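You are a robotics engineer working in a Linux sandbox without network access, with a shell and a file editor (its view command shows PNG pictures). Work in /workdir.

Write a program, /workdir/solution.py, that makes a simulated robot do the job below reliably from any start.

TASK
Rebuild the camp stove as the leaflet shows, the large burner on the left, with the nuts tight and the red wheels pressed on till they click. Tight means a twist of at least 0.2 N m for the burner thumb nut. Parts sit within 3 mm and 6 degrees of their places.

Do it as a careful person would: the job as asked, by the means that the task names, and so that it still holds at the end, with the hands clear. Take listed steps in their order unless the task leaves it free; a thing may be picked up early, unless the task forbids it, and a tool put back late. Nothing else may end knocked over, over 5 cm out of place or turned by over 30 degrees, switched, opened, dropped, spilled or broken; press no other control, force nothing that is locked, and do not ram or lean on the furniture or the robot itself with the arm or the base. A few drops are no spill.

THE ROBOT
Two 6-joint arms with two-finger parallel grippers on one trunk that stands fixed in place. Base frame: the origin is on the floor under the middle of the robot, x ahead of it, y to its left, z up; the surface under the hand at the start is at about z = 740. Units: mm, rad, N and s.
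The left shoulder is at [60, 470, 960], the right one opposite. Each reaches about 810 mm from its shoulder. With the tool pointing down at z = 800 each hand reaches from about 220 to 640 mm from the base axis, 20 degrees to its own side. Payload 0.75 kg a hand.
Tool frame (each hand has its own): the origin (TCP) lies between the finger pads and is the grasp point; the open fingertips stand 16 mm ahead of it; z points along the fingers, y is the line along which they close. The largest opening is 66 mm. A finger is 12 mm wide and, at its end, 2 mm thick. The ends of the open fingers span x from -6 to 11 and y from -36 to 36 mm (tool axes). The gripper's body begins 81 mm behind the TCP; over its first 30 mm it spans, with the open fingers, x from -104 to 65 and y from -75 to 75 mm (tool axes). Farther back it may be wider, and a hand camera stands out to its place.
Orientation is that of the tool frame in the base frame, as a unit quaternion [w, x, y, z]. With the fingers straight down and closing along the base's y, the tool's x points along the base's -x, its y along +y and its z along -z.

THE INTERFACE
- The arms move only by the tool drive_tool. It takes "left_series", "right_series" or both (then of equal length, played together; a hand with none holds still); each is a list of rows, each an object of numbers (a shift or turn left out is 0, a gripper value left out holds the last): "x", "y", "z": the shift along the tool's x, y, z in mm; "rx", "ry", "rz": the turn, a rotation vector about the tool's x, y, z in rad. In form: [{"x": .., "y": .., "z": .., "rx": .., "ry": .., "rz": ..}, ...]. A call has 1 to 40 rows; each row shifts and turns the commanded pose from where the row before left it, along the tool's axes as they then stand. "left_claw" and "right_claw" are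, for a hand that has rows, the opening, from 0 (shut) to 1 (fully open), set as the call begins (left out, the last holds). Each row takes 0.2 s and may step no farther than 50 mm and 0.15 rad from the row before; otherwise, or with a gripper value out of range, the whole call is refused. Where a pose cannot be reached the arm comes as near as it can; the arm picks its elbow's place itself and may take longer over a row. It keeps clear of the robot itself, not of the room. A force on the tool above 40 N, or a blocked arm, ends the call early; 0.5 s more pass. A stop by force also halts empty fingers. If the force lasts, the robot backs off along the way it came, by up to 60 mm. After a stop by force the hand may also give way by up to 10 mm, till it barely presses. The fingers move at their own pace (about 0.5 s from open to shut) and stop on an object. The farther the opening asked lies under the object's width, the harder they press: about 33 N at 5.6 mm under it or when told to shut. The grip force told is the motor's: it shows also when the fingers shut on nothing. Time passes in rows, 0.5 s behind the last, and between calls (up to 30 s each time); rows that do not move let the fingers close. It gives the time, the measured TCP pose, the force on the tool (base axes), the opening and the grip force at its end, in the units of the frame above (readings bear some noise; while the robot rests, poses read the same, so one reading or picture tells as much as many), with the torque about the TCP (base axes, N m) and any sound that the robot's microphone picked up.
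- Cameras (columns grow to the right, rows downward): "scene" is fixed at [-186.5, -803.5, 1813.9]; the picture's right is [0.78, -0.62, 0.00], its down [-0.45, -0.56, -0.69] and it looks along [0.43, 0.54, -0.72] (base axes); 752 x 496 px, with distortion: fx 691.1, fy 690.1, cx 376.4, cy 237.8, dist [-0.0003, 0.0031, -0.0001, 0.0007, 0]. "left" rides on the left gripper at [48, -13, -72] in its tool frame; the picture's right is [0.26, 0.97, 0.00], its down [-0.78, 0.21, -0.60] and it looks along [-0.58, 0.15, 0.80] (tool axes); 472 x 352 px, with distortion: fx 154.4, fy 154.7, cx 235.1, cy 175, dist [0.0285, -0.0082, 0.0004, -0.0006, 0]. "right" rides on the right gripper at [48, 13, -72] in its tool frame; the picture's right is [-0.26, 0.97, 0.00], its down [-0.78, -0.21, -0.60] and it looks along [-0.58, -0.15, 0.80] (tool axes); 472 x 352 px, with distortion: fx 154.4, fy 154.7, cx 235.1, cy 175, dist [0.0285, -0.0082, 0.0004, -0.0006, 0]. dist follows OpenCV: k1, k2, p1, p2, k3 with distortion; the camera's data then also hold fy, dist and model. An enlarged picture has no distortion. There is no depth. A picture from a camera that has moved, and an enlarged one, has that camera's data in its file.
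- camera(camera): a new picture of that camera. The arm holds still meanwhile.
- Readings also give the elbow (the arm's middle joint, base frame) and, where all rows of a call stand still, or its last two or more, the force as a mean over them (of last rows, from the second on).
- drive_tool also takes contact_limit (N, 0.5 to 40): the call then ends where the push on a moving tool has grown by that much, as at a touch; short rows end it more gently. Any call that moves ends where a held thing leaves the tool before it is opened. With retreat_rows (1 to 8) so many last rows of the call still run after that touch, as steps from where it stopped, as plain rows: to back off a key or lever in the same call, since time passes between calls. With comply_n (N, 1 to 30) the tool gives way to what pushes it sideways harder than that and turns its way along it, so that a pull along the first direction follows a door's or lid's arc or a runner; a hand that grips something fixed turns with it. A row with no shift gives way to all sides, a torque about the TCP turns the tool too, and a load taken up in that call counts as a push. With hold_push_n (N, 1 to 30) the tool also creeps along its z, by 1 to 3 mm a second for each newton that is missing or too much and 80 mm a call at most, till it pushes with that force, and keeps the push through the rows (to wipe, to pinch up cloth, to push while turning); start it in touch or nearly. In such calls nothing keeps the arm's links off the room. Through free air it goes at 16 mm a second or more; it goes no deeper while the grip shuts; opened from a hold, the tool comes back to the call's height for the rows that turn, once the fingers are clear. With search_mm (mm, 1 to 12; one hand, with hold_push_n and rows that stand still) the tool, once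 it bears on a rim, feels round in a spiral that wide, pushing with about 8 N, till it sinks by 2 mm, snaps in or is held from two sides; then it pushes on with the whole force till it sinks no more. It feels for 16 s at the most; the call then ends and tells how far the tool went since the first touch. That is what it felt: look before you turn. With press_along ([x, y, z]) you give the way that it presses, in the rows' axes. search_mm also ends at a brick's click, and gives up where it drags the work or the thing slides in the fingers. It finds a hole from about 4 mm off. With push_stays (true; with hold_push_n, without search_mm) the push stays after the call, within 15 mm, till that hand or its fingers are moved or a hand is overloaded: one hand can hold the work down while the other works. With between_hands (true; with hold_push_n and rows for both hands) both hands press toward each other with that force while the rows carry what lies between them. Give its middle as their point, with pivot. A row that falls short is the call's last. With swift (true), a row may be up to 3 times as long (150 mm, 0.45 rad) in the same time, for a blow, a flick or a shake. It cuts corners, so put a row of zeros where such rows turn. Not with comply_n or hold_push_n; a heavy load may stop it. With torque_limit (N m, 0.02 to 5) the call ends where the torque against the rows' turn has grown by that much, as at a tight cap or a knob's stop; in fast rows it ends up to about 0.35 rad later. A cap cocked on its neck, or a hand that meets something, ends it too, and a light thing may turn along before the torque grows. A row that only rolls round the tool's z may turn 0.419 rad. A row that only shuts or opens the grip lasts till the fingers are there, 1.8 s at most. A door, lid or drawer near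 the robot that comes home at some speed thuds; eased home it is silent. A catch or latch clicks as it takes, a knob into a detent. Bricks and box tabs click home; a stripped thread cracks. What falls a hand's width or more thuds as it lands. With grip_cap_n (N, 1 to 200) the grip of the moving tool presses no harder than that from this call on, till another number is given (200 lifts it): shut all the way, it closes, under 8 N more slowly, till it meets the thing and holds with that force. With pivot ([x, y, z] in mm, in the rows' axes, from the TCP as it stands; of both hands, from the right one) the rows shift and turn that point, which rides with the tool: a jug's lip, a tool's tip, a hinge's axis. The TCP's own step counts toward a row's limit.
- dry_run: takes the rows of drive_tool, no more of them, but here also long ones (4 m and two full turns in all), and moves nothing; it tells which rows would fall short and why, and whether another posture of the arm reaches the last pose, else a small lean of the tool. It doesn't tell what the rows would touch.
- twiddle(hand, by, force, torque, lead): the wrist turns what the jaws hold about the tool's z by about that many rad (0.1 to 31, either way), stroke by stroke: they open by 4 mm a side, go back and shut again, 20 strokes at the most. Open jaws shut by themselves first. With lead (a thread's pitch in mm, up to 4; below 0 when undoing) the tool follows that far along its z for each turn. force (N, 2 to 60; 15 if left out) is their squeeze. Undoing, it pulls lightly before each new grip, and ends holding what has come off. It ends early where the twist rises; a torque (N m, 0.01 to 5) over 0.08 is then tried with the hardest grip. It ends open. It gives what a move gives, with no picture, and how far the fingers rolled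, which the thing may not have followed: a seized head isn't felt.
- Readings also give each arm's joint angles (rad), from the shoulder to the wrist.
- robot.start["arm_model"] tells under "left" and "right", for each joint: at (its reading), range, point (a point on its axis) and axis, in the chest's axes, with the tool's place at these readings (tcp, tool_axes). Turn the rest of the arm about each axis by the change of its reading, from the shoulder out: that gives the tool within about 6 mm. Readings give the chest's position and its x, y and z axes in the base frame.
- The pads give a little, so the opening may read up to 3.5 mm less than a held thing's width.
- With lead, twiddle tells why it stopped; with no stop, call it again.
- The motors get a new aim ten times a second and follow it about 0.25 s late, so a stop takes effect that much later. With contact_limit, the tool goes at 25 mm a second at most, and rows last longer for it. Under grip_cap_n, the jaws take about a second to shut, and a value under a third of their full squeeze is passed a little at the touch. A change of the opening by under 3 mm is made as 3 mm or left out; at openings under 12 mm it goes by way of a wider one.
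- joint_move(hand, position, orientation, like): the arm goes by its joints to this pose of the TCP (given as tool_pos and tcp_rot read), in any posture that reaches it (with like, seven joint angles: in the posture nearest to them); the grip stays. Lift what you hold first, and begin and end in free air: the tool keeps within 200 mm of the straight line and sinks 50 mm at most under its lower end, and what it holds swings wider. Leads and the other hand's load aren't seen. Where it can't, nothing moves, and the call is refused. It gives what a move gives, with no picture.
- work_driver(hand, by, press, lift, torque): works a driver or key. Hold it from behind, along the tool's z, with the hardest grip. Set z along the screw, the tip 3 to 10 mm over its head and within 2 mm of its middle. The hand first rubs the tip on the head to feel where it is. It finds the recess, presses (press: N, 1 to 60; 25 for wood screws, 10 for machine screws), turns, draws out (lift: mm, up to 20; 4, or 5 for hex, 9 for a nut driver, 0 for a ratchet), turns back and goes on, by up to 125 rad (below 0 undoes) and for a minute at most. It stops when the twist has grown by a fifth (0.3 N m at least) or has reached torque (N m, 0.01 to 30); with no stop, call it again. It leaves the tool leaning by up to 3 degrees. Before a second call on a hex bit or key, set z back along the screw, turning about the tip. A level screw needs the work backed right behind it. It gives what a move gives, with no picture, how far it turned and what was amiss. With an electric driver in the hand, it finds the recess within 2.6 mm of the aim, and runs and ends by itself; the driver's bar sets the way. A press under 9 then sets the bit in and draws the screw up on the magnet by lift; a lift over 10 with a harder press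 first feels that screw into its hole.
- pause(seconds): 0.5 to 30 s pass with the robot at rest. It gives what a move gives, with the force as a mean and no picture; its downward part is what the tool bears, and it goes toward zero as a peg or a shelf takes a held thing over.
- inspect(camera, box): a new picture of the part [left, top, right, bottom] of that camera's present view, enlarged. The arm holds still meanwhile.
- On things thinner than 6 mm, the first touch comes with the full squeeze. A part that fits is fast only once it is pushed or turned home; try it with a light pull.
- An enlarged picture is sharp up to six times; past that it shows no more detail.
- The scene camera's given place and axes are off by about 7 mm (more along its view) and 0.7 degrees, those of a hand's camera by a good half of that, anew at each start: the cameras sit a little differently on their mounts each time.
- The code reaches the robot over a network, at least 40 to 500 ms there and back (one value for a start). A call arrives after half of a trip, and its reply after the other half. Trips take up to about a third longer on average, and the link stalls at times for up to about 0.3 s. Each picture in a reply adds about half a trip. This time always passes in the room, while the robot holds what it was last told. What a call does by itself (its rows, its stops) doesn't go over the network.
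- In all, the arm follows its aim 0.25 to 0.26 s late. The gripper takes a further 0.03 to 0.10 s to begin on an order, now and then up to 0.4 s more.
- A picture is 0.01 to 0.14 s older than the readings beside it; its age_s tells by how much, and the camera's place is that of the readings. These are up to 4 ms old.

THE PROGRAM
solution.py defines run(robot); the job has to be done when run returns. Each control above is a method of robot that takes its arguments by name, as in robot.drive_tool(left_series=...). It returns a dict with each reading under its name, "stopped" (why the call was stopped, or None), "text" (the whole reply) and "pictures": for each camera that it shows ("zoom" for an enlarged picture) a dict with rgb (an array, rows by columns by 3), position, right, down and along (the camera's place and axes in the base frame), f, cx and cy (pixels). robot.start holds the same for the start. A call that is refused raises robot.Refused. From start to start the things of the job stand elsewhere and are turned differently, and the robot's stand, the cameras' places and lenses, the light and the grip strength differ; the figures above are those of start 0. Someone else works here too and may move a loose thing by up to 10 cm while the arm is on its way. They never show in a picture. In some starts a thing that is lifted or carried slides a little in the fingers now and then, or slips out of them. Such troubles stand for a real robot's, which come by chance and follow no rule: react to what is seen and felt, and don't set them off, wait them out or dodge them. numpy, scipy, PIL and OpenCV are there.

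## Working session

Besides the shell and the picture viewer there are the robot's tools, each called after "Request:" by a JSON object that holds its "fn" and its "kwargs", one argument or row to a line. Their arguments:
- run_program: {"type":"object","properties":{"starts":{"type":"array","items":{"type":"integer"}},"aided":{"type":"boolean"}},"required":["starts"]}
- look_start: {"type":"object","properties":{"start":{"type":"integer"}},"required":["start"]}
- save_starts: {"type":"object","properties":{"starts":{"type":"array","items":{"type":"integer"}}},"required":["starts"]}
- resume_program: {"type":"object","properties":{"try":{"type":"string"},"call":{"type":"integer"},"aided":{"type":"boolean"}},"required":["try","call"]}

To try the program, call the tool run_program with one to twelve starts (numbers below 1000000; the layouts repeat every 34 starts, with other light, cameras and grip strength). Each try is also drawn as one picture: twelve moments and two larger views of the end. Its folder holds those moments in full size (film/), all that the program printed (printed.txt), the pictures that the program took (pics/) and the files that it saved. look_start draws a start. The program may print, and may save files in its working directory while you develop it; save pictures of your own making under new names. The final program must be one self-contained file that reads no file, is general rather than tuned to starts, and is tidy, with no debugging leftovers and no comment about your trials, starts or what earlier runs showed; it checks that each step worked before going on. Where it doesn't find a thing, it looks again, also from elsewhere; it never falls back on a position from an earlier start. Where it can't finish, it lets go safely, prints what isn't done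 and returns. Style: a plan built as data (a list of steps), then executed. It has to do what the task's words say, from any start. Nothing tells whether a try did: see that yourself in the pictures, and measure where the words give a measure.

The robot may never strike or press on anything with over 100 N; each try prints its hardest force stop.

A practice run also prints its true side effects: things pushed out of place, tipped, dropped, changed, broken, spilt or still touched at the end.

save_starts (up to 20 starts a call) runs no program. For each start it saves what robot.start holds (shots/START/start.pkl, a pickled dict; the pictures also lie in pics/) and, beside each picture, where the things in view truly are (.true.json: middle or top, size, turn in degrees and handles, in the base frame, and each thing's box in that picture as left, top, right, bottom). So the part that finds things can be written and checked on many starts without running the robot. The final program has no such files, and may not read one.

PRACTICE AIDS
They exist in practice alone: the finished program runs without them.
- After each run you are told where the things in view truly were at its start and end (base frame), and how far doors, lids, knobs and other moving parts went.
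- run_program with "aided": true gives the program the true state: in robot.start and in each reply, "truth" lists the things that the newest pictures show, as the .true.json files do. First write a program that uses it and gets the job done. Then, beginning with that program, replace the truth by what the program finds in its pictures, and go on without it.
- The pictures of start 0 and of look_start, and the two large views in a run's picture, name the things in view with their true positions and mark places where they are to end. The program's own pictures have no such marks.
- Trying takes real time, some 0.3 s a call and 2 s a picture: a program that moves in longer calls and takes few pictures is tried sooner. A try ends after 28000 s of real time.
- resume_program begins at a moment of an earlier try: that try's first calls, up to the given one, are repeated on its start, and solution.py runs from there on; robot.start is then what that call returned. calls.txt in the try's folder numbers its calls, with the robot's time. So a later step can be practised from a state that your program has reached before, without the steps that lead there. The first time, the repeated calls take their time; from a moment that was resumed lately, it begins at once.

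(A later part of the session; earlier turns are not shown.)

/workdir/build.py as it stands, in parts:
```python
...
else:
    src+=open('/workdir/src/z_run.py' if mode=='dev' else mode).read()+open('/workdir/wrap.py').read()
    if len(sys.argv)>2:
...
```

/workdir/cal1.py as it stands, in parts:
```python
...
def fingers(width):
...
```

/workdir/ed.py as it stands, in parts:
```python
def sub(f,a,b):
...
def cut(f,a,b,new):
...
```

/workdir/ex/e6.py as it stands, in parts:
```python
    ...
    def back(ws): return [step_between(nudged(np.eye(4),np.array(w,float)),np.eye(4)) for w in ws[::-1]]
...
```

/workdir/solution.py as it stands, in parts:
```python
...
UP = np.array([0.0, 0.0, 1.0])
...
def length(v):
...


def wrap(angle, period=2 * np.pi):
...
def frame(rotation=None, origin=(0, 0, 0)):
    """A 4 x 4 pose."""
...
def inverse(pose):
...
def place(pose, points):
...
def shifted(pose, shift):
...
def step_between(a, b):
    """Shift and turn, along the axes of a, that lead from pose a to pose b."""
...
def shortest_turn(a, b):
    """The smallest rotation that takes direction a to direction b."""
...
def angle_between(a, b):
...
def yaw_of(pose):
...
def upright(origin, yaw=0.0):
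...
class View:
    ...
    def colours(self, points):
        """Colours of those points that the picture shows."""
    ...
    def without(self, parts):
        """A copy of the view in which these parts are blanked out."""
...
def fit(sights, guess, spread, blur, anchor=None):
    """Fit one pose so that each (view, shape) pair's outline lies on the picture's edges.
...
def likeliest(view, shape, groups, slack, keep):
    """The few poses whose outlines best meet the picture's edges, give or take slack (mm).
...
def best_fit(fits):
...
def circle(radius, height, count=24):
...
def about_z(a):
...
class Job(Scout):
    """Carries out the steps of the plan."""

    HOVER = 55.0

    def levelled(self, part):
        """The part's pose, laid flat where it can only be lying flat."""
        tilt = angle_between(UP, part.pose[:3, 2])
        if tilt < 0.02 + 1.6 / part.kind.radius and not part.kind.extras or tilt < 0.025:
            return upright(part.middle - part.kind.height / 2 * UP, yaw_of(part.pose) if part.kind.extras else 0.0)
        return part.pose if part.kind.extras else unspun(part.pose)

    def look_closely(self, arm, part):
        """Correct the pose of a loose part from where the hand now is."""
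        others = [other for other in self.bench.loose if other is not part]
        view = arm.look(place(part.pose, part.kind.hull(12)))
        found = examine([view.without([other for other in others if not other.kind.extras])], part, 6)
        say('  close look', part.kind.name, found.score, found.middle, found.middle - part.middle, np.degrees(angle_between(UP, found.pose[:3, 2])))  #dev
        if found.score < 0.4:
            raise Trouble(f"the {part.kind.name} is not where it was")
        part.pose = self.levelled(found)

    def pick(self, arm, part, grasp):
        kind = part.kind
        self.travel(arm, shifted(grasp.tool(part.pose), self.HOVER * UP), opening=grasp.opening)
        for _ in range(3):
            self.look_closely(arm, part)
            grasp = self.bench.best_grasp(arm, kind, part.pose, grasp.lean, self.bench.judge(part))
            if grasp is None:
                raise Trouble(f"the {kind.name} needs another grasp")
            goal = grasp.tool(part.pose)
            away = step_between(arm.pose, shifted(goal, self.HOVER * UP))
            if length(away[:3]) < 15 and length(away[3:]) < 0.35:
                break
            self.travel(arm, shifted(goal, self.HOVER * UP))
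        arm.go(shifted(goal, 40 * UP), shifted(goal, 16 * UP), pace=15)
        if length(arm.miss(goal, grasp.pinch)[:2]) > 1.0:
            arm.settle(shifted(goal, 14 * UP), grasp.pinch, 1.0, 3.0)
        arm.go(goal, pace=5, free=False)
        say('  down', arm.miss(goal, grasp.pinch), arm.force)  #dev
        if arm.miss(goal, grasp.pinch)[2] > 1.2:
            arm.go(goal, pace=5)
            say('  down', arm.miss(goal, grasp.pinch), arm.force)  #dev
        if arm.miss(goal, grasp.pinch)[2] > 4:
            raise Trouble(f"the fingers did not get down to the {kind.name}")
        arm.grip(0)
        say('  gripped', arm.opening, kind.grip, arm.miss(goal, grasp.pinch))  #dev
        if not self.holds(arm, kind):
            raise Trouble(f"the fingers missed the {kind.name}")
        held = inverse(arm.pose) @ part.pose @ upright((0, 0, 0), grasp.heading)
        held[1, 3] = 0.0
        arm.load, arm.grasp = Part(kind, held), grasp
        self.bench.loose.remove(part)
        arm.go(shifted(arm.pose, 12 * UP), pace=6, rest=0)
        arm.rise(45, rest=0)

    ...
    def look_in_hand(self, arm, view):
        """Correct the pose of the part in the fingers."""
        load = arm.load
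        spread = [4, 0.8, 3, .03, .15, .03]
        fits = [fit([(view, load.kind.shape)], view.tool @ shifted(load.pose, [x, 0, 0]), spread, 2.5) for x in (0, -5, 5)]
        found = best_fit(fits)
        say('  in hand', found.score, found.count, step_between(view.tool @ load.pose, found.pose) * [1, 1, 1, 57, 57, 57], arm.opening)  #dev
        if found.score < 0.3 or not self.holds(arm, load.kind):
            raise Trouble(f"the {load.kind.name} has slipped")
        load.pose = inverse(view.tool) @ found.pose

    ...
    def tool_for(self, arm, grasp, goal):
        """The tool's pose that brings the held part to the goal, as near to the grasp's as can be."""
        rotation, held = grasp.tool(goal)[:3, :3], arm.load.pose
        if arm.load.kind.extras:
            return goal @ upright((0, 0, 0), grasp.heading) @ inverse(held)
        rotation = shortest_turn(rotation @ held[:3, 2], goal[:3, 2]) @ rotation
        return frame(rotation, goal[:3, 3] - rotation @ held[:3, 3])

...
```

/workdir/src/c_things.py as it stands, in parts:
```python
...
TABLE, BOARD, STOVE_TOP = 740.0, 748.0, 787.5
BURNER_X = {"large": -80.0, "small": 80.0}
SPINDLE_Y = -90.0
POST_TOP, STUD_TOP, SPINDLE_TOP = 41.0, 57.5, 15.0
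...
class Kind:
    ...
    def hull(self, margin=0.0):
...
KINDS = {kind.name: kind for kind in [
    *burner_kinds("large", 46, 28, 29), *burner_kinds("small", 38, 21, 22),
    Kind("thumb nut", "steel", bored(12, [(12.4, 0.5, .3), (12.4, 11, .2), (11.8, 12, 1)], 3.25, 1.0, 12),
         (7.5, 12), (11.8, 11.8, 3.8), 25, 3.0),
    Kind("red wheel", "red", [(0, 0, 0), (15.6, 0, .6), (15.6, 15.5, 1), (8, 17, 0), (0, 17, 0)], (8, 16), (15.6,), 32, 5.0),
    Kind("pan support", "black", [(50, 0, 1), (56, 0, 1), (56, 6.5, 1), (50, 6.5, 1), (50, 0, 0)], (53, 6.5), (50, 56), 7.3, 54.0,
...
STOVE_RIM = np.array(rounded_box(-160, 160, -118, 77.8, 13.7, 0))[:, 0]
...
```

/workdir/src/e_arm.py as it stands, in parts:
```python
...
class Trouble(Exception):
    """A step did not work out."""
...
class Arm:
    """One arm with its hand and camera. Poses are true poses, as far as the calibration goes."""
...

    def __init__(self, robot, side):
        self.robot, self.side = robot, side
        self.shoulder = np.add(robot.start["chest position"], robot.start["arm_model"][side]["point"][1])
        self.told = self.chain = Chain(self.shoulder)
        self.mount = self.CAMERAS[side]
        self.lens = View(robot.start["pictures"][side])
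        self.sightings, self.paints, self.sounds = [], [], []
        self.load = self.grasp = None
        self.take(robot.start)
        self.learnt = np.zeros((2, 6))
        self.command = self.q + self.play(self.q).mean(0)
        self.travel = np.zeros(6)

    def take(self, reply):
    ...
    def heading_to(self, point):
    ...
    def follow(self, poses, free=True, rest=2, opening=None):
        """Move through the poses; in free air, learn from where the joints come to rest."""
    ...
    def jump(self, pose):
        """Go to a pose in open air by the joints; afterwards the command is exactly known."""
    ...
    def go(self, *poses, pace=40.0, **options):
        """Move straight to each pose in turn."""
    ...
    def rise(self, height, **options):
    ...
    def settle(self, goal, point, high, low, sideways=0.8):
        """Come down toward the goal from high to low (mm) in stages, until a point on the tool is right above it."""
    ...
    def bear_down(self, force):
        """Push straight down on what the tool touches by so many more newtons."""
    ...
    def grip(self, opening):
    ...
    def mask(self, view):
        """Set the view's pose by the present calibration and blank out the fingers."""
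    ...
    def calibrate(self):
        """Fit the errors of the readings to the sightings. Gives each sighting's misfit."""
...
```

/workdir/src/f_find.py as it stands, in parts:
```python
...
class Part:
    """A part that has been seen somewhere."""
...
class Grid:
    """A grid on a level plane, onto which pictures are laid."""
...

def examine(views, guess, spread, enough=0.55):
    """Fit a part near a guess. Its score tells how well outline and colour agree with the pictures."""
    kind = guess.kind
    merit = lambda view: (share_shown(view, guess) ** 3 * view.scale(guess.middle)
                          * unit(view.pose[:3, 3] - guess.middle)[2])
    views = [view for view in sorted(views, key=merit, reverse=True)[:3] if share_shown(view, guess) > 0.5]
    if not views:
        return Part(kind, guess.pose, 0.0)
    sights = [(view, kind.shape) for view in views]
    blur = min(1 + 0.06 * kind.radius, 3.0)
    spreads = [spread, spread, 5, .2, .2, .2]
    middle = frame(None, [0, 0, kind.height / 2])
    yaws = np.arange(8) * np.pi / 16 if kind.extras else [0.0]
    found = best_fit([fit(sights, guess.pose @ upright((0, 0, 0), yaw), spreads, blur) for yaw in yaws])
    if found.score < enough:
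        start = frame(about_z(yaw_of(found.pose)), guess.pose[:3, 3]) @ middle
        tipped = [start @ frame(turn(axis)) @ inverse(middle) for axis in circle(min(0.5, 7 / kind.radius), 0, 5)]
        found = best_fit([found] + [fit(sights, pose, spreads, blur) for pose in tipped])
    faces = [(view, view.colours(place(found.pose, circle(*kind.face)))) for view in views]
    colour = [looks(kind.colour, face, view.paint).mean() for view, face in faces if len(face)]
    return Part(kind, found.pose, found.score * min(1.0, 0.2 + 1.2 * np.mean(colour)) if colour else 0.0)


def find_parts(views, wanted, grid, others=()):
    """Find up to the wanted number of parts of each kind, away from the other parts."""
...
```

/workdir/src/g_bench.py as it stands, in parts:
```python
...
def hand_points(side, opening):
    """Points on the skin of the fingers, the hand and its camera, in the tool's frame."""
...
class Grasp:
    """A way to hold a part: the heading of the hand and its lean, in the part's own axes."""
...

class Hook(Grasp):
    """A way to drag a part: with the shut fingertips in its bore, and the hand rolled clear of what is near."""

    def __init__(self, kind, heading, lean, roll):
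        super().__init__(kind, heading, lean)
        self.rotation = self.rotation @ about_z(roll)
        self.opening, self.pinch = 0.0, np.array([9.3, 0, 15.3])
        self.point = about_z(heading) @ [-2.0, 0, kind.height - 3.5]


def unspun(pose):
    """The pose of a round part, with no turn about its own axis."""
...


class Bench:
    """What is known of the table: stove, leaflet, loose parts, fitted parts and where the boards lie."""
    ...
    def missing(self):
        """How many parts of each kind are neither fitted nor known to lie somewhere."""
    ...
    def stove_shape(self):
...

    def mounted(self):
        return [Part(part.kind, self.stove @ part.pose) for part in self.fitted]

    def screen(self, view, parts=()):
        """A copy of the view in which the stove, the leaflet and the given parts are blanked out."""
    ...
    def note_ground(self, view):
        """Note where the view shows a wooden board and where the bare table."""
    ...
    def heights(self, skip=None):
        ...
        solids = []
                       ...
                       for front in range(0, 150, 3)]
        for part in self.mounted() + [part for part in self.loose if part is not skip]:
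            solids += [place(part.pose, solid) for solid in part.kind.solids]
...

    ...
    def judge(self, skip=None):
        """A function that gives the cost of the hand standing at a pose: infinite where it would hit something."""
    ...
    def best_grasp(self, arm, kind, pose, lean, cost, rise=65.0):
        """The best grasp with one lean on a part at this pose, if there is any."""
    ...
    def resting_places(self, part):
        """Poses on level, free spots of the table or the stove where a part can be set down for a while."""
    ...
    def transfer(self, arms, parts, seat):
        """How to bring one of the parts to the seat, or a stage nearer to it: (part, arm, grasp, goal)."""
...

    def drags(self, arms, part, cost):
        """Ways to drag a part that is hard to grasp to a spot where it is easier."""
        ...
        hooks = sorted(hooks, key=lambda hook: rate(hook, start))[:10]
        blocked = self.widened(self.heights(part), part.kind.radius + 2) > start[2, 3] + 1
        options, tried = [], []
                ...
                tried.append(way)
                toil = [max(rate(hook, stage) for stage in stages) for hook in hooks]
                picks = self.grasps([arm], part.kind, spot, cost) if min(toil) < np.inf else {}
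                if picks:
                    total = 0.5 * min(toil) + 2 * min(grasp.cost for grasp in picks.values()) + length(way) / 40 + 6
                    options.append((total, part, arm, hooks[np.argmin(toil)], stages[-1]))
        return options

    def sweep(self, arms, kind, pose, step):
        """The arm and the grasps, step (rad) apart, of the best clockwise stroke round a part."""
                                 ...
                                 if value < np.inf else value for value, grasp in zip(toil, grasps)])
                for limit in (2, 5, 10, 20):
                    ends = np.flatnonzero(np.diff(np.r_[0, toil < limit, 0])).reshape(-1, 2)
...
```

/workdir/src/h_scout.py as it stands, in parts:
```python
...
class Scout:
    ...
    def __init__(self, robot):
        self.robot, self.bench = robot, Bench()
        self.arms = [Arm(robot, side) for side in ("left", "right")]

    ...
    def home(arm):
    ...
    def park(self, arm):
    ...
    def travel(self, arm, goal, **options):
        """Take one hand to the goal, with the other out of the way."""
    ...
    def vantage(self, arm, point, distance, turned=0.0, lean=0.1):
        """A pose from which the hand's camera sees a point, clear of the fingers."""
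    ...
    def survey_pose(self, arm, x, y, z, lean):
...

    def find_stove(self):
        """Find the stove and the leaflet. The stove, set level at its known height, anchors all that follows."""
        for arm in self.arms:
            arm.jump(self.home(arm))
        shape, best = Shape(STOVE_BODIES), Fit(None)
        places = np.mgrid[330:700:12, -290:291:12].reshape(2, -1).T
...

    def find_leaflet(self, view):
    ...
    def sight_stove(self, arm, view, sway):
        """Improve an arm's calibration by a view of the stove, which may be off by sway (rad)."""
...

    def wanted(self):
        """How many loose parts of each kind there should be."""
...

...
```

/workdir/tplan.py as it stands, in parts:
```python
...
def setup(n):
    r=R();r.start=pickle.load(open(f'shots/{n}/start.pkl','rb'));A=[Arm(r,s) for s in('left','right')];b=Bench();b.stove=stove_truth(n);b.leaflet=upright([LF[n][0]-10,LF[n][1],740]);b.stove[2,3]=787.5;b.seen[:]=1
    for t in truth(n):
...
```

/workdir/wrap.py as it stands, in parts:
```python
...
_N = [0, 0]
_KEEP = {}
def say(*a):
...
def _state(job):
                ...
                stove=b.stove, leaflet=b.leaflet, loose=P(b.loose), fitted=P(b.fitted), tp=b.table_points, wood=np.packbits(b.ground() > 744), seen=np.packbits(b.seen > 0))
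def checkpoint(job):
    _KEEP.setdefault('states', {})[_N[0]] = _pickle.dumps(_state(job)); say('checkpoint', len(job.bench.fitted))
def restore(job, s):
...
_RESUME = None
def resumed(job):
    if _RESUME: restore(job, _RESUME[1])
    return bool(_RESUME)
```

```bash
cd /workdir; cat > _e.py <<'E'
from ed import *
sub('c_things.py','''[(0, 0, 0), (15.6, 0, .6), (15.6, 15.5, 1), (8, 17, 0), (0, 17, 0)], (8, 16), (15.6,), 32, 5.0)''','''[(0, 0, 0), (15.9, 0, .6), (15.9, 15.5, 1), (8, 17, 0), (0, 17, 0)], (8, 16), (15.9,), 32, 5.0)''')
# --- finding
sub('f_find.py','''    faces = [(view, view.colours(place(found.pose, circle(*kind.face)))) for view in views]
    colour = [looks(kind.colour, face, view.paint).mean() for view, face in faces if len(face)]
    return Part(kind, found.pose, found.score * min(1.0, 0.2 + 1.2 * np.mean(colour)) if colour else 0.0)
''','''    return rated(views, kind, found)
''')
sub('f_find.py','''def examine(views, guess, spread, enough=0.55):
    """Fit a part near a guess. Its score tells how well outline and colour agree with the pictures."""
''','''def rated(views, kind, found):
    """The part that a fit stands for. Its score tells how well outline and colour agree with the pictures."""
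    faces = [(view, view.colours(place(found.pose, circle(*kind.face)))) for view in views]
    colour = [looks(kind.colour, face, view.paint).mean() for view, face in faces if len(face)]
    return Part(kind, found.pose, found.score * min(1.0, 0.2 + 1.2 * np.mean(colour)) if colour else 0.0)


def examine(views, guess, spread, enough=0.55):
    """Fit a part near a guess, lying flat or tipped."""
''')
# --- bench
cut('g_bench.py','class Hook(Grasp):','def unspun','''class Poke(Grasp):
    """A way to set the shut fingertips on the middle of a part, with the hand rolled clear of what is near."""

    def __init__(self, kind, heading, lean, roll):
        super().__init__(kind, heading, lean)
        self.rotation = self.rotation @ about_z(roll)
        self.opening, self.pinch = 0.0, np.array([4.4 + 4.9 * min(lean / 0.15, 1), 0, 15.3])
        self.point = kind.height * UP


''')
sub('g_bench.py','''    def mounted(self):
        return [Part(part.kind, self.stove @ part.pose) for part in self.fitted]
''','''    def mounted(self, skip=None):
        return [Part(part.kind, self.stove @ part.pose) for part in self.fitted if part is not skip]

    def fitted_at(self, seat):
        return next((part for part in self.fitted if part.pose is seat), None)
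''')
sub('g_bench.py','for part in self.mounted() + [part for','for part in self.mounted(skip) + [part for')
cut('g_bench.py','    def drags(self','        blocked =','''    def toil(self, arm, grasp, pose, cost, rise=65.0):
        """The cost of one grasp on a part at this pose."""
        tool = grasp.tool(pose)
        strain = self.strain(arm, tool, rise) + grasp.lean ** 2
        return strain + cost(tool, hand_points(arm.side, grasp.opening)) if strain < np.inf else strain

    def pokes(self, arm, kind, pose, cost):
        """The best few ways to set the fingertips on a part."""
        heading = arm.heading_to(pose[:3, 3]) - yaw_of(pose)
        pokes = [Poke(kind, heading + turned, lean, roll) for lean in np.arange(0, 0.91, 0.05)
                 for turned in np.arange(-6, 7) * 0.1 for roll in np.arange(-4, 5) * 0.22]
        for poke in pokes:
            poke.cost = self.toil(arm, poke, pose, cost)
        return sorted((poke for poke in pokes if poke.cost < np.inf), key=lambda poke: poke.cost)[:10]

    def drags(self, arms, part, cost):
        """Ways to drag a part that is hard to grasp to a spot where it is easier."""
        arm = min(arms, key=lambda arm: length(part.middle - arm.shoulder))
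        start = upright(part.pose[:3, 3])
        pokes = self.pokes(arm, part.kind, shifted(start, -4 * UP), cost)
''')
sub('g_bench.py','''                toil = [max(rate(hook, stage) for stage in stages) for hook in hooks]
                picks = self.grasps([arm], part.kind, spot, cost) if min(toil) < np.inf else {}''','''                toil = [max(self.toil(arm, poke, shifted(stage, -4 * UP), cost) for stage in stages) for poke in pokes]
                picks = self.grasps([arm], part.kind, spot, cost) if min(toil, default=np.inf) < np.inf else {}''')
sub('g_bench.py','hooks[np.argmin(toil)]','pokes[np.argmin(toil)]')
cut('g_bench.py','    def sweep(self','                for limit in','''    def sweep(self, arms, part, step):
        """The arm and the grasps, step (rad) apart, of the best clockwise stroke round a fitted part."""
        kind, pose, cost, options = part.kind, self.stove @ part.pose, self.judge(part), []
        for arm in arms:
            for lean in self.LEANS:
                headings = arm.heading_to(pose[:3, 3]) - yaw_of(pose) - np.arange(-1.5, 1.51, step)
                grasps = [Grasp(kind, heading, lean) for heading in headings]
                toil = np.array([self.toil(arm, grasp, pose, cost, 30) for grasp in grasps])
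''')
# --- scout
sub('h_scout.py','''    def find_stove(self):
        """Find the stove and the leaflet. The stove, set level at its known height, anchors all that follows."""
        for arm in self.arms:
            arm.jump(self.home(arm))
''','''    def prepare(self):
        """Find the stove, calibrate both arms by it and find the parts."""
        self.bench = Bench()
        self.arms = [Arm(self.robot, arm.side, self.robot.pause(seconds=0.5)) for arm in self.arms]
        for arm in self.arms:
            arm.jump(self.home(arm))
        self.find_stove()
        for arm in self.arms:
            self.calibrate(arm)
        self.survey(calibrating=True)

    def find_stove(self):
        """Find the stove and the leaflet. The stove, set level at its known height, anchors all that follows."""
''')
sub('h_scout.py','self.arms = [Arm(robot, side) for side in ("left", "right")]','self.arms = [Arm(robot, side, robot.start) for side in ("left", "right")]')
sub('e_arm.py','def __init__(self, robot, side):','def __init__(self, robot, side, reading):')
sub('e_arm.py','self.take(robot.start)','self.take(reading)')
cut('h_scout.py','    def wanted(self)',None,'''    def nearest_arm(self, point):
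        return min(self.arms, key=lambda arm: length(point - arm.shoulder))

    def views_of(self, point, radius):
        """Views of the surroundings of a point, each from another side."""
        arm = self.nearest_arm(point)
        for distance, turned, lean in ((1.8, 0, 0.15), (2.0, 0.8, 0.35), (2.0, -0.8, 0.35)):
            pose = self.vantage(arm, point, max(distance * radius, 190), turned, lean)
            if pose is not None:
                self.travel(arm, pose, opening=0)
                yield arm.look(point + circle(radius, 0))

    def local_stove(self, view):
        """Where the stove lies as seen from close by."""
        bench = self.bench
        found = fit([(view, bench.stove_shape())], bench.stove, [2.5, 2.5, 1.5, .006, .006, .008], 3)
        say('  local stove', found.score, found.count, step_between(bench.stove, found.pose) * [1, 1, 1, 57, 57, 57])  #dev
        if found.score < 0.45:
            raise Trouble("the stove is not where it was")
        if length(step_between(bench.stove, found.pose)[:2]) > 2:
            bench.stove = upright([*found.pose[:2, 3], STOVE_TOP], yaw_of(found.pose))
        return found.pose

    def refind_stove(self):
        """Make sure of the stove's place, in case it has been pushed."""
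        stove, shape = self.bench.stove, self.bench.stove_shape()
        shifts = np.mgrid[-120:121:10, -120:121:10].reshape(2, -1).T
        groups = [[stove @ upright([x, y, 0], yaw) for x, y in shifts] for yaw in np.arange(-8, 9) * 0.08]
        for view in self.views_of(stove[:3, 3], 210):
            found = best_fit([fit([(view, shape)], guess, [10, 10, 2, .006, .006, .1], 7)
                              for guess in [stove, *likeliest(view, shape, groups, 7, 4)]])
            say('  refound stove', found.score, found.count, step_between(stove, found.pose) * [1, 1, 1, 57, 57, 57])  #dev
            if found.score > 0.5:
                self.bench.stove = upright([*found.pose[:2, 3], STOVE_TOP], yaw_of(found.pose))
                return
        raise Trouble("the stove is not to be seen")

    def spot_parts(self, views, low, high):
        """Add the missing parts that the views show on the table between two corners, or on the stove."""
        bench, known = self.bench, len(self.bench.loose)
        bench.loose += find_parts([bench.screen(view) for view in views], bench.missing(),
                                  Grid(low, high, TABLE + 12, 1.5), bench.loose)
        if bench.missing():
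            rim = place(bench.stove, STOVE_RIM)
            burners = [Part(KINDS["thumb nut"], bench.stove @ upright([x, 0, 0])) for x in BURNER_X.values()]
            found = find_parts([view.without(bench.mounted()) for view in views], bench.missing(),
                               Grid(rim.min(0), rim.max(0), STOVE_TOP + 10, 1.5), bench.loose + burners)
            bench.loose += [part for part in found if part.score > 0.45]
        for part in bench.loose[known:]: say('  part', part.kind.name, part.middle, np.degrees(angle_between(UP, part.pose[:3, 2])), part.score)  #dev

    def survey(self, calibrating=False):
        """Look the whole table over for the loose parts; look again from elsewhere if some are missing."""
        bench, views = self.bench, []
        for looks in self.SURVEYS:
            for arm in sorted(self.arms, key=lambda arm: abs(arm.pose[1, 3])):
                taken = []
                for look in looks:
                    self.travel(arm, self.survey_pose(arm, *look), opening=0)
                    taken += [arm.look(box=box) for box in self.SURVEY_BOXES]
                for view in taken if calibrating else ():
                    self.sight_stove(arm, arm.mask(view), 0.025)
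                    if bench.leaflet is None:
                        self.find_leaflet(view)
                views += [arm.mask(view) for view in taken]
            bench.loose = []
            self.spot_parts(views, (180, -700), (860, 700))
            if not bench.missing() and all(part.score > 0.33 for part in bench.loose):
                break
        if calibrating:
            bench.table_points = [part.middle for part in bench.loose]
            for view in views:
                bench.note_ground(view)

    def search(self, point):
        """Look for the missing parts: round a point first, then everywhere."""
        bench, views, known = self.bench, [], list(self.bench.loose)
        for view in self.views_of(point, 150):
            views.append(view)
            bench.loose = list(known)
            self.spot_parts(views, point - 200, point + 200)
            if not bench.missing() and all(part.score > 0.45 for part in bench.loose[len(known):]):
                return
        self.survey()
''')
E
python3 _e.py
cat > src/i_job.py <<'E'


# ---------------------------------------------------------------- picking and placing

class Handler(Scout):
    """Picks parts up, carries them and puts them down."""

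    HOVER = 55.0

    def __init__(self, robot):
        super().__init__(robot)
        self.last_seen = None

    @staticmethod
    def levelled(part):
        """The part's pose, laid flat where it can only be lying flat."""
        tilt = angle_between(UP, part.pose[:3, 2])
        if tilt < 0.02 + 1.6 / part.kind.radius and not part.kind.extras or tilt < 0.025:
            return upright(part.middle - part.kind.height / 2 * UP, yaw_of(part.pose) if part.kind.extras else 0.0)
        return part.pose if part.kind.extras else unspun(part.pose)

    def look_closely(self, arm, part):
        """Correct the pose of a loose part from where the hand now is."""
        others = [other for other in self.bench.loose if other is not part and not other.kind.extras]
        view = arm.look(place(part.pose, part.kind.hull(12)))
        found = examine([view.without(others)], part, 6)
        say('  close look', part.kind.name, found.score, found.middle, found.middle - part.middle, np.degrees(angle_between(UP, found.pose[:3, 2])))  #dev
        self.last_seen = part.middle
        if found.score < 0.4:
            self.bench.loose.remove(part)
            raise Trouble(f"the {part.kind.name} is not where it was")
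        part.pose = self.levelled(found)

    def descend(self, arm, goal, point):
        """Come straight down from hovering to the goal."""
        arm.go(shifted(goal, 42 * UP), shifted(goal, 30 * UP), pace=15, rest=0)
        arm.settle(goal, point, 20, 14, 1.5)
        arm.go(goal, pace=5, free=False)
        say('  down', arm.miss(goal, point), arm.force)  #dev
        if arm.miss(goal, point)[2] > 1.2:
            arm.go(goal, pace=5)
            say('  down', arm.miss(goal, point), arm.force)  #dev

    def ascend(self, arm, **options):
        arm.go(shifted(arm.pose, 12 * UP), pace=6, rest=0)
        arm.rise(self.HOVER - 12, **options)

    @staticmethod
    def holds(arm, kind):
        return kind.grip - 5.5 < arm.opening < kind.grip + 2.5

    def pick(self, arm, part, grasp):
        kind = part.kind
        self.travel(arm, shifted(grasp.tool(part.pose), self.HOVER * UP), opening=grasp.opening)
        for _ in range(3):
            self.look_closely(arm, part)
            grasp = self.bench.best_grasp(arm, kind, part.pose, grasp.lean, self.bench.judge(part))
            if grasp is None:
                raise Trouble(f"the {kind.name} needs another grasp")
            goal = grasp.tool(part.pose)
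            away = step_between(arm.pose, shifted(goal, self.HOVER * UP))
            if length(away[:3]) < 15 and length(away[3:]) < 0.35:
                break
            self.travel(arm, shifted(goal, self.HOVER * UP))
        self.descend(arm, goal, grasp.pinch)
        if arm.miss(goal, grasp.pinch)[2] > 4:
            raise Trouble(f"the fingers did not get down to the {kind.name}")
        arm.grip(0)
        say('  gripped', arm.opening, kind.grip, arm.miss(goal, grasp.pinch))  #dev
        if not self.holds(arm, kind):
            raise Trouble(f"the fingers missed the {kind.name}")
        held = inverse(arm.pose) @ part.pose @ upright((0, 0, 0), grasp.heading)
        held[1, 3] = 0.0
        arm.load, arm.grasp = Part(kind, held), grasp
        self.bench.loose.remove(part)
        self.ascend(arm, rest=0)

    def look_in_hand(self, arm, view):
        """Correct the pose of the part in the fingers."""
        load = arm.load
        spread = [4, 0.8, 3, .03, .15, .03]
        fits = [fit([(view, load.kind.shape)], view.tool @ shifted(load.pose, [x, 0, 0]), spread, 2.5) for x in (0, -5, 5)]
        found = best_fit(fits)
        say('  in hand', found.score, found.count, step_between(view.tool @ load.pose, found.pose) * [1, 1, 1, 57, 57, 57], arm.opening)  #dev
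        if found.score < 0.3 or not self.holds(arm, load.kind):
            raise Trouble(f"the {load.kind.name} has slipped")
        load.pose = inverse(view.tool) @ found.pose

    @staticmethod
    def tool_for(arm, grasp, goal):
        """The tool's pose that brings the held part to the goal, as near to the grasp's as can be."""
        rotation, held = grasp.tool(goal)[:3, :3], arm.load.pose
        if arm.load.kind.extras:
            return goal @ upright((0, 0, 0), grasp.heading) @ inverse(held)
        rotation = shortest_turn(rotation @ held[:3, 2], goal[:3, 2]) @ rotation
        return frame(rotation, goal[:3, 3] - rotation @ held[:3, 3])

    def carry(self, arm, goal, height):
        """Bring the held part to a height above the goal. Gives the grasp that it will have there."""
        grasp = self.bench.best_grasp(arm, arm.load.kind, goal, arm.grasp.lean, self.bench.judge())
        if grasp is None:
            raise Trouble(f"no room to put the {arm.load.kind.name} down")
        self.travel(arm, shifted(self.tool_for(arm, grasp, goal), height * UP))
        return grasp

    def let_go(self, arm):
        kind, self.last_seen = arm.load.kind, place(arm.pose, arm.load.middle)
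        arm.load = None
        arm.grip(min(kind.grip + 10, Arm.FULL_OPENING))
        self.ascend(arm)

    def set_down(self, arm, rest):
        """Put the held part down on a free spot."""
        kind = arm.load.kind
        goal = self.tool_for(arm, self.carry(arm, rest, self.HOVER), rest)
        self.descend(arm, shifted(goal, -1.0 * UP), arm.load.pose[:3, 3])
        self.bench.loose.append(Part(kind, rest))
        self.let_go(arm)

    def put_aside(self, arm):
        """Put the held part down on the nearest spot that has room for it and for the hand."""
        cost, here = self.bench.judge(), place(arm.pose, arm.load.middle)
        for rest in sorted(self.bench.resting_places(arm.load), key=lambda rest: length(rest[:3, 3] - here)):
            grasp = self.bench.best_grasp(arm, arm.load.kind, rest, arm.grasp.lean, cost)
            if grasp and grasp.cost < 4:
                return self.set_down(arm, rest)
        raise Trouble(f"no free spot for the {arm.load.kind.name}")

    def drag(self, arm, part, poke, rest):
        """Draw a part along the table with the fingertips."""
        self.travel(arm, shifted(poke.tool(upright(part.pose[:3, 3])), self.HOVER * UP), opening=0)
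        self.look_closely(arm, part)
        self.descend(arm, shifted(poke.tool(upright(part.pose[:3, 3])), -4 * UP), poke.pinch)
        goal = shifted(poke.tool(rest), -7 * UP)
        arm.go(shifted(arm.pose, -3 * UP), goal, pace=6, free=False)
        say('  dragged', arm.miss(goal, poke.pinch), arm.force)  #dev
        part.pose = shifted(rest, arm.miss(goal, poke.pinch) * [1, 1, 0])
        self.ascend(arm)
        self.look_closely(arm, part)

    def fetch(self, kind, goal):
        """Get a part of this kind into a hand that can take it to the goal. Gives the arm."""
        for _ in range(5):
            parts = [part for part in self.bench.loose if part.kind is kind]
            if not parts:
                raise Trouble(f"no {kind.name} is to be seen")
            part, arm, grasp, rest = self.bench.transfer(self.arms, parts, goal)
            say('fetch', kind.name, arm.side, type(grasp).__name__, grasp.lean, part.middle, 'direct' if rest is goal else rest[:3, 3])  #dev
            if isinstance(grasp, Poke):
                self.drag(arm, part, grasp, rest)
                continue
            self.pick(arm, part, grasp)
            if rest is goal:
                return arm
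            self.set_down(arm, rest)
        raise Trouble(f"the {kind.name} does not come within reach")


# ---------------------------------------------------------------- the steps of the job

class Job(Handler):
    """Carries out the steps of the plan."""

    TRIES = 6
    THREAD, NOTCH = 6.0, 0.06
    SNUG, TIGHT, AMPLE = 0.12, 0.2, 0.34

    def look_at_seat(self, arm, kind, seat):
        return arm.look(place(self.bench.stove @ seat, np.vstack([kind.hull(10), circle(62, -seat[2, 3])])))

    def seat_miss(self, view, kind, seat, proud=0.0):
        """How far a part lies from its seat (shift and turn, in the seat's axes); None if it isn't there."""
        goal = self.local_stove(view.without([Part(kind, self.bench.stove @ seat)])) @ seat
        spread = [3, 3, 3, .03, .03, .08] if kind.extras else [1, 1, 3, .03, .03, .03]
        fits = [fit([(view, kind.shape)], shifted(goal, z * UP), spread, 2) for z in np.arange(0, proud + 3.1, 3)]
        found = rated([view], kind, best_fit(fits))
        say('  on seat', kind.name, found.score, step_between(goal, found.pose) * [1, 1, 1, 57, 57, 57])  #dev
        return step_between(goal, found.pose) if found.score > 0.35 else None

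    def seated(self, view, kind, seat, proud):
        """Whether the view shows a part on its seat, or at most proud (mm) above it."""
        miss = self.seat_miss(view, kind, seat, proud)
        return miss is not None and length(miss[:2]) < 2.4 and -3 < miss[2] < proud + 3 and abs(miss[5]) < 0.08

    def lower_onto(self, arm, seat, entry, proud):
        """Line the held part up over its seat and lower it. Tells whether it got there."""
        bench, kind = self.bench, arm.load.kind
        grasp = self.carry(arm, bench.stove @ seat, entry + 16)
        held = place(arm.pose @ arm.load.pose, kind.hull(10))
        self.look_in_hand(arm, arm.look(held))
        view = arm.look(np.vstack([held, place(bench.stove @ seat, circle(62, -seat[2, 3]))]))
        target = self.local_stove(view.without([Part(kind, view.tool @ arm.load.pose)])) @ seat
        goal, point = self.tool_for(arm, grasp, target), arm.load.pose[:3, 3]
        arm.settle(goal, point, entry + 9, entry + 3)
        if kind.extras:
            arm.settle(goal, point, 25, 17)
        for _ in range(2):
            arm.go(shifted(goal, (proud / 2 - 0.5) * UP), pace=5, free=False)
            say('  lowered', arm.miss(goal, point), arm.force, arm.opening)  #dev
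            if not proud + 1.5 < arm.miss(goal, point)[2] < proud + 6:
                break
        self.look_in_hand(arm, arm.look(place(arm.pose @ arm.load.pose, kind.hull(10))))
        miss = place(arm.pose, arm.load.pose[:3, 3]) - target[:3, 3]
        say('  arrived', miss)  #dev
        return length(miss[:2]) < 3.5 and miss[2] < proud + 4

    def stack(self, kind, seat, entry, proud=0.0):
        """Slide a part down over what stands entry (mm) above its seat, until it rests proud (mm) of the seat."""
        bench = self.bench
        if bench.fitted_at(seat):
            return
        arm = self.fetch(kind, bench.stove @ seat)
        for _ in range(3):
            if self.lower_onto(arm, seat, entry, proud):
                break
            arm.rise(max(place(bench.stove @ seat, (entry + 16) * UP)[2] - place(arm.pose, arm.load.pose[:3, 3])[2], 5))
        else:
            raise Trouble(f"the {kind.name} does not go on")
        self.let_go(arm)
        if not self.seated(self.look_at_seat(arm, kind, seat), kind, seat, proud):
            raise Trouble(f"the {kind.name} is not on its seat")
        bench.fitted.append(Part(kind, seat))

    def find_nut(self, arm, kind, seat):
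        """The nut's seat as the hand sees it, and how high the nut still stands above it."""
        view = self.look_at_seat(arm, kind, seat)
        miss = self.seat_miss(view, kind, seat, self.THREAD)
        if miss is None or length(miss[:2]) > 3:
            self.bench.fitted.remove(self.bench.fitted_at(seat))
            raise Trouble(f"the {kind.name} is not on its stud")
        return self.local_stove(view) @ seat, miss[2]

    def is_tight(self, twists):
        """Whether the nut has resisted with the full twist for long enough."""
        peaks = np.array([max(twists[max(k - 8, 0):k + 1]) for k in range(len(twists))])
        return (peaks > self.TIGHT).sum() * self.NOTCH > 2.5 or sum(twist > self.AMPLE for twist in twists) > 3

    def stroke(self, arm, way, grasp, twists):
        """Turn the nut along the way, notch by notch where it resists, and go back. Gives the angle turned."""
        arm.grip(0)
        say('   grip', arm.opening, arm.miss(way[0], grasp.pinch), arm.twist)  #dev
        if not self.holds(arm, KINDS["thumb nut"]):
            raise Trouble("the fingers missed the thumb nut")
        done, first = 0, len(twists)
        while done < len(way) - 1 and not self.is_tight(twists):
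            poses = way[done + 1:done + (2 if max(twists[-9:]) > self.SNUG else 15)]
            arm.follow(poses[::-2][::-1], free=False, rest=0)
            done += len(poses)
            twists.append(arm.twist / np.cos(grasp.lean))
            if length(arm.miss(way[done], grasp.pinch)[:2]) > 3:
                break
        say('   stroke', done, arm.miss(way[done], grasp.pinch), arm.force, [round(100 * twist) for twist in twists[first:]])  #dev
        arm.grip(grasp.opening)
        arm.follow([shifted(pose, 3 * UP) for pose in way[:done + 1:2][::-1]], rest=0)
        return done * self.NOTCH

    def tighten(self, kind, seat, entry):
        """Run a nut down its stud stroke by stroke, and turn it on until it is tight."""
        self.stack(kind, seat, entry, self.THREAD)
        arm, grasps = self.bench.sweep(self.arms, self.bench.fitted_at(seat), self.NOTCH)
        say('tighten', arm.side, grasps[0].lean, len(grasps))  #dev
        self.travel(arm, shifted(grasps[0].tool(self.bench.stove @ seat), self.HOVER * UP), opening=grasps[0].opening)
        twists, turned, looked = [0.0], 0.0, -np.inf
        while not self.is_tight(twists):
            if turned > 75:
                raise Trouble(f"the {kind.name} does not come tight")
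            if turned > looked + 5:
                (nut, height), looked = self.find_nut(arm, kind, seat), turned
            way = [shifted(grasp.tool(nut), (0.6 * height - 1) * UP) for grasp in grasps]
            if turned:
                arm.go(way[0], pace=5, free=False)
            else:
                self.descend(arm, way[0], grasps[0].pinch)
            turned += self.stroke(arm, way, grasps[0], twists)
        say('tight after', turned)  #dev
        self.ascend(arm)
        if self.find_nut(arm, kind, seat)[1] > 2:
            raise Trouble(f"the {kind.name} binds before it is down")

    def press_on(self, kind, seat, entry):
        """Press a wheel down its spindle with the shut fingertips until it clicks."""
        bench = self.bench
        self.stack(kind, seat, entry, 1.0)
        cost = bench.judge(bench.fitted_at(seat))
        options = [(poke, arm) for arm in self.arms for poke in bench.pokes(arm, kind, bench.stove @ seat, cost)]
        if not options:
            raise Trouble(f"no hand can press the {kind.name}")
        poke, arm = min(options, key=lambda option: option[0].cost)
        self.travel(arm, shifted(poke.tool(bench.stove @ seat), self.HOVER * UP), opening=0)
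        goal = poke.tool(self.local_stove(self.look_at_seat(arm, kind, seat)) @ seat)
        self.descend(arm, shifted(goal, UP), poke.pinch)
        for push in range(6):
            arm.bear_down(4)
            say('  pressed', arm.miss(goal, poke.pinch), arm.force)  #dev
            if push >= 2 and "snap" in arm.sounds:
                break
        arm.sounds.clear()
        self.ascend(arm, opening=50)
        if not self.seated(self.look_at_seat(arm, kind, seat), kind, seat, 0.0):
            bench.fitted.remove(bench.fitted_at(seat))
            raise Trouble(f"the {kind.name} is not home")

    def free_hands(self):
        """Lift the hands clear of things and put down what they hold."""
        reading = self.robot.pause(seconds=0.5)
        for arm in self.arms:
            arm.take(reading)
            if arm.load and not self.holds(arm, arm.load.kind):
                self.last_seen, arm.load = place(arm.pose, arm.load.middle), None
            if arm.pose[2, 3] < 930:
                if not arm.load:
                    arm.grip(arm.opening + 10)
                arm.rise(75)
            arm.jump(arm.pose)
        for arm in self.arms:
            if arm.load:
                self.put_aside(arm)

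    def recover(self, step):
        """After trouble: free the hands and make sure of where the stove and the parts are."""
        bench = self.bench
        self.free_hands()
        if not bench.table_points:
            return
        self.refind_stove()
        if step.arguments and step.arguments[0] in bench.missing() and not bench.fitted_at(step.arguments[1]):
            kind, seat = step.arguments[:2]
            proud = self.THREAD if step.action == "tighten" else 0.0
            if self.seated(next(self.views_of((bench.stove @ seat)[:3, 3], 70)), kind, seat, proud):
                bench.fitted.append(Part(kind, seat))
        if bench.missing():
            self.search(bench.stove[:3, 3] if self.last_seen is None else self.last_seen * [1, 1, 0] + BOARD * UP)

    def attempt(self, step):
        """Carry a step out, trying again after trouble. Tells whether it worked."""
        say('STEP', step.text)  #dev
        for attempt in range(self.TRIES):
            try:
                if attempt:
                    self.recover(step)
                getattr(self, step.action)(*step.arguments)
                return True
            except Trouble as trouble:
                say('TROUBLE')  #dev
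                print(f"{step.text}: {trouble}")
        return False

    def withdraw(self):
        """Take both hands away from the work, empty and open."""
        for _ in range(3):
            try:
                self.free_hands()
                for arm in self.arms:
                    self.park(arm)
                    arm.grip(Arm.FULL_OPENING)
                return
            except Trouble as trouble:
                print(f"withdrawing: {trouble}")
E
cat > src/z_run.py <<'E'


# ---------------------------------------------------------------- the plan

Step = collections.namedtuple("Step", "text action arguments")

# The layers of a burner as the leaflet orders them, with the height of each one's seat.
LAYERS = [("dish", 5.4), ("ribbed ring", 17.4), ("plain ring", 25.4), ("ribbed ring", 33.4), ("plate", 41.4)]
NUT_SEAT, WHEEL_SEAT, SUPPORT_ENTRY = 49.4, 4.0, 62.0


def make_plan():
    burners = BURNER_X.items()
    plan = [Step("find the stove and its parts", "prepare", ())]
    plan += [Step(f"fit the {size} {layer} as layer {number}", "stack",
                  (KINDS[f"{size} {layer}"], upright([x, 0, height]), STUD_TOP - height))
             for number, (layer, height) in enumerate(LAYERS, 1) for size, x in burners]
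    plan += [Step(f"screw the thumb nut tight on the {size} burner", "tighten",
                  (KINDS["thumb nut"], upright([x, 0, NUT_SEAT]), STUD_TOP - NUT_SEAT)) for size, x in burners]
    plan += [Step(f"set a pan support round the {size} burner", "stack",
                  (KINDS["pan support"], upright([x, 0, 0], np.pi / 4), SUPPORT_ENTRY)) for size, x in burners]
    plan += [Step(f"press a red wheel on for the {size} burner", "press_on",
                  (KINDS["red wheel"], upright([x, SPINDLE_Y, WHEEL_SEAT]), SPINDLE_TOP - WHEEL_SEAT))
             for size, x in burners]
    return plan


def run(robot):
    job, plan = Job(robot), make_plan()
    plan = plan[resumed(job):]  #dev
    while plan and job.attempt(plan[0]):
        plan.pop(0)
        checkpoint(job, len(make_plan()) - len(plan))  #dev
    job.withdraw()
    for step in plan:
        print("not done:", step.text)
    if not plan:
        print("The stove is rebuilt.")
E
cat > _e.py <<'E'
from ed import *
sub('/workdir/wrap.py',"def checkpoint(job):\n    _KEEP.setdefault('states', {})[_N[0]] = _pickle.dumps(_state(job)); say('checkpoint', len(job.bench.fitted))","def checkpoint(job, index=0):\n    _KEEP.setdefault('states', {})[_N[0]] = _pickle.dumps(dict(_state(job), index=index)); say('checkpoint', index)")
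sub('/workdir/wrap.py',"    return bool(_RESUME)","    return _pickle.loads(_RESUME[1]).get('index', 1) if _RESUME else 0")
sub('/workdir/tplan.py',"Arm(r,s)","Arm(r,s,r.start)")
E
python3 _e.py; python3 build.py dev; python3 -m pyflakes solution.py 2>&1 | head; python3 tplan.py 11 21 28 1 | cut -c1-400
```

```text
1883 lines
python3.13: No module named pyflakes
11 4 l15 r75(s dish 12)>[ 670. -180.  740.]>r56 l15 r30 l15 r30 l15 r30 l15 r42 l30 r30 l15 r30 l30 -
21 4 l42 r60(s dish 10)>[ 670. -260.  740.]>r42 l50 r0 l50 r0 l50 r15 r50 r15 l50 r15 r42 l90 l15 -
28 5 l65(l dish 11)>[630. 150. 740.]>l42 r42 l15 r0 l15 r30 l15 r0 l15 r0 l15 r15 l42 r0 l15 -
1 8 l30>[380.  40. 740.]>r15 r0 r70 r0 r80(l plain ring 9) r15 l0>[290.  50. 740.]>r15 r0 r30 r0 r15 l56 r0 l50 l62 -
```

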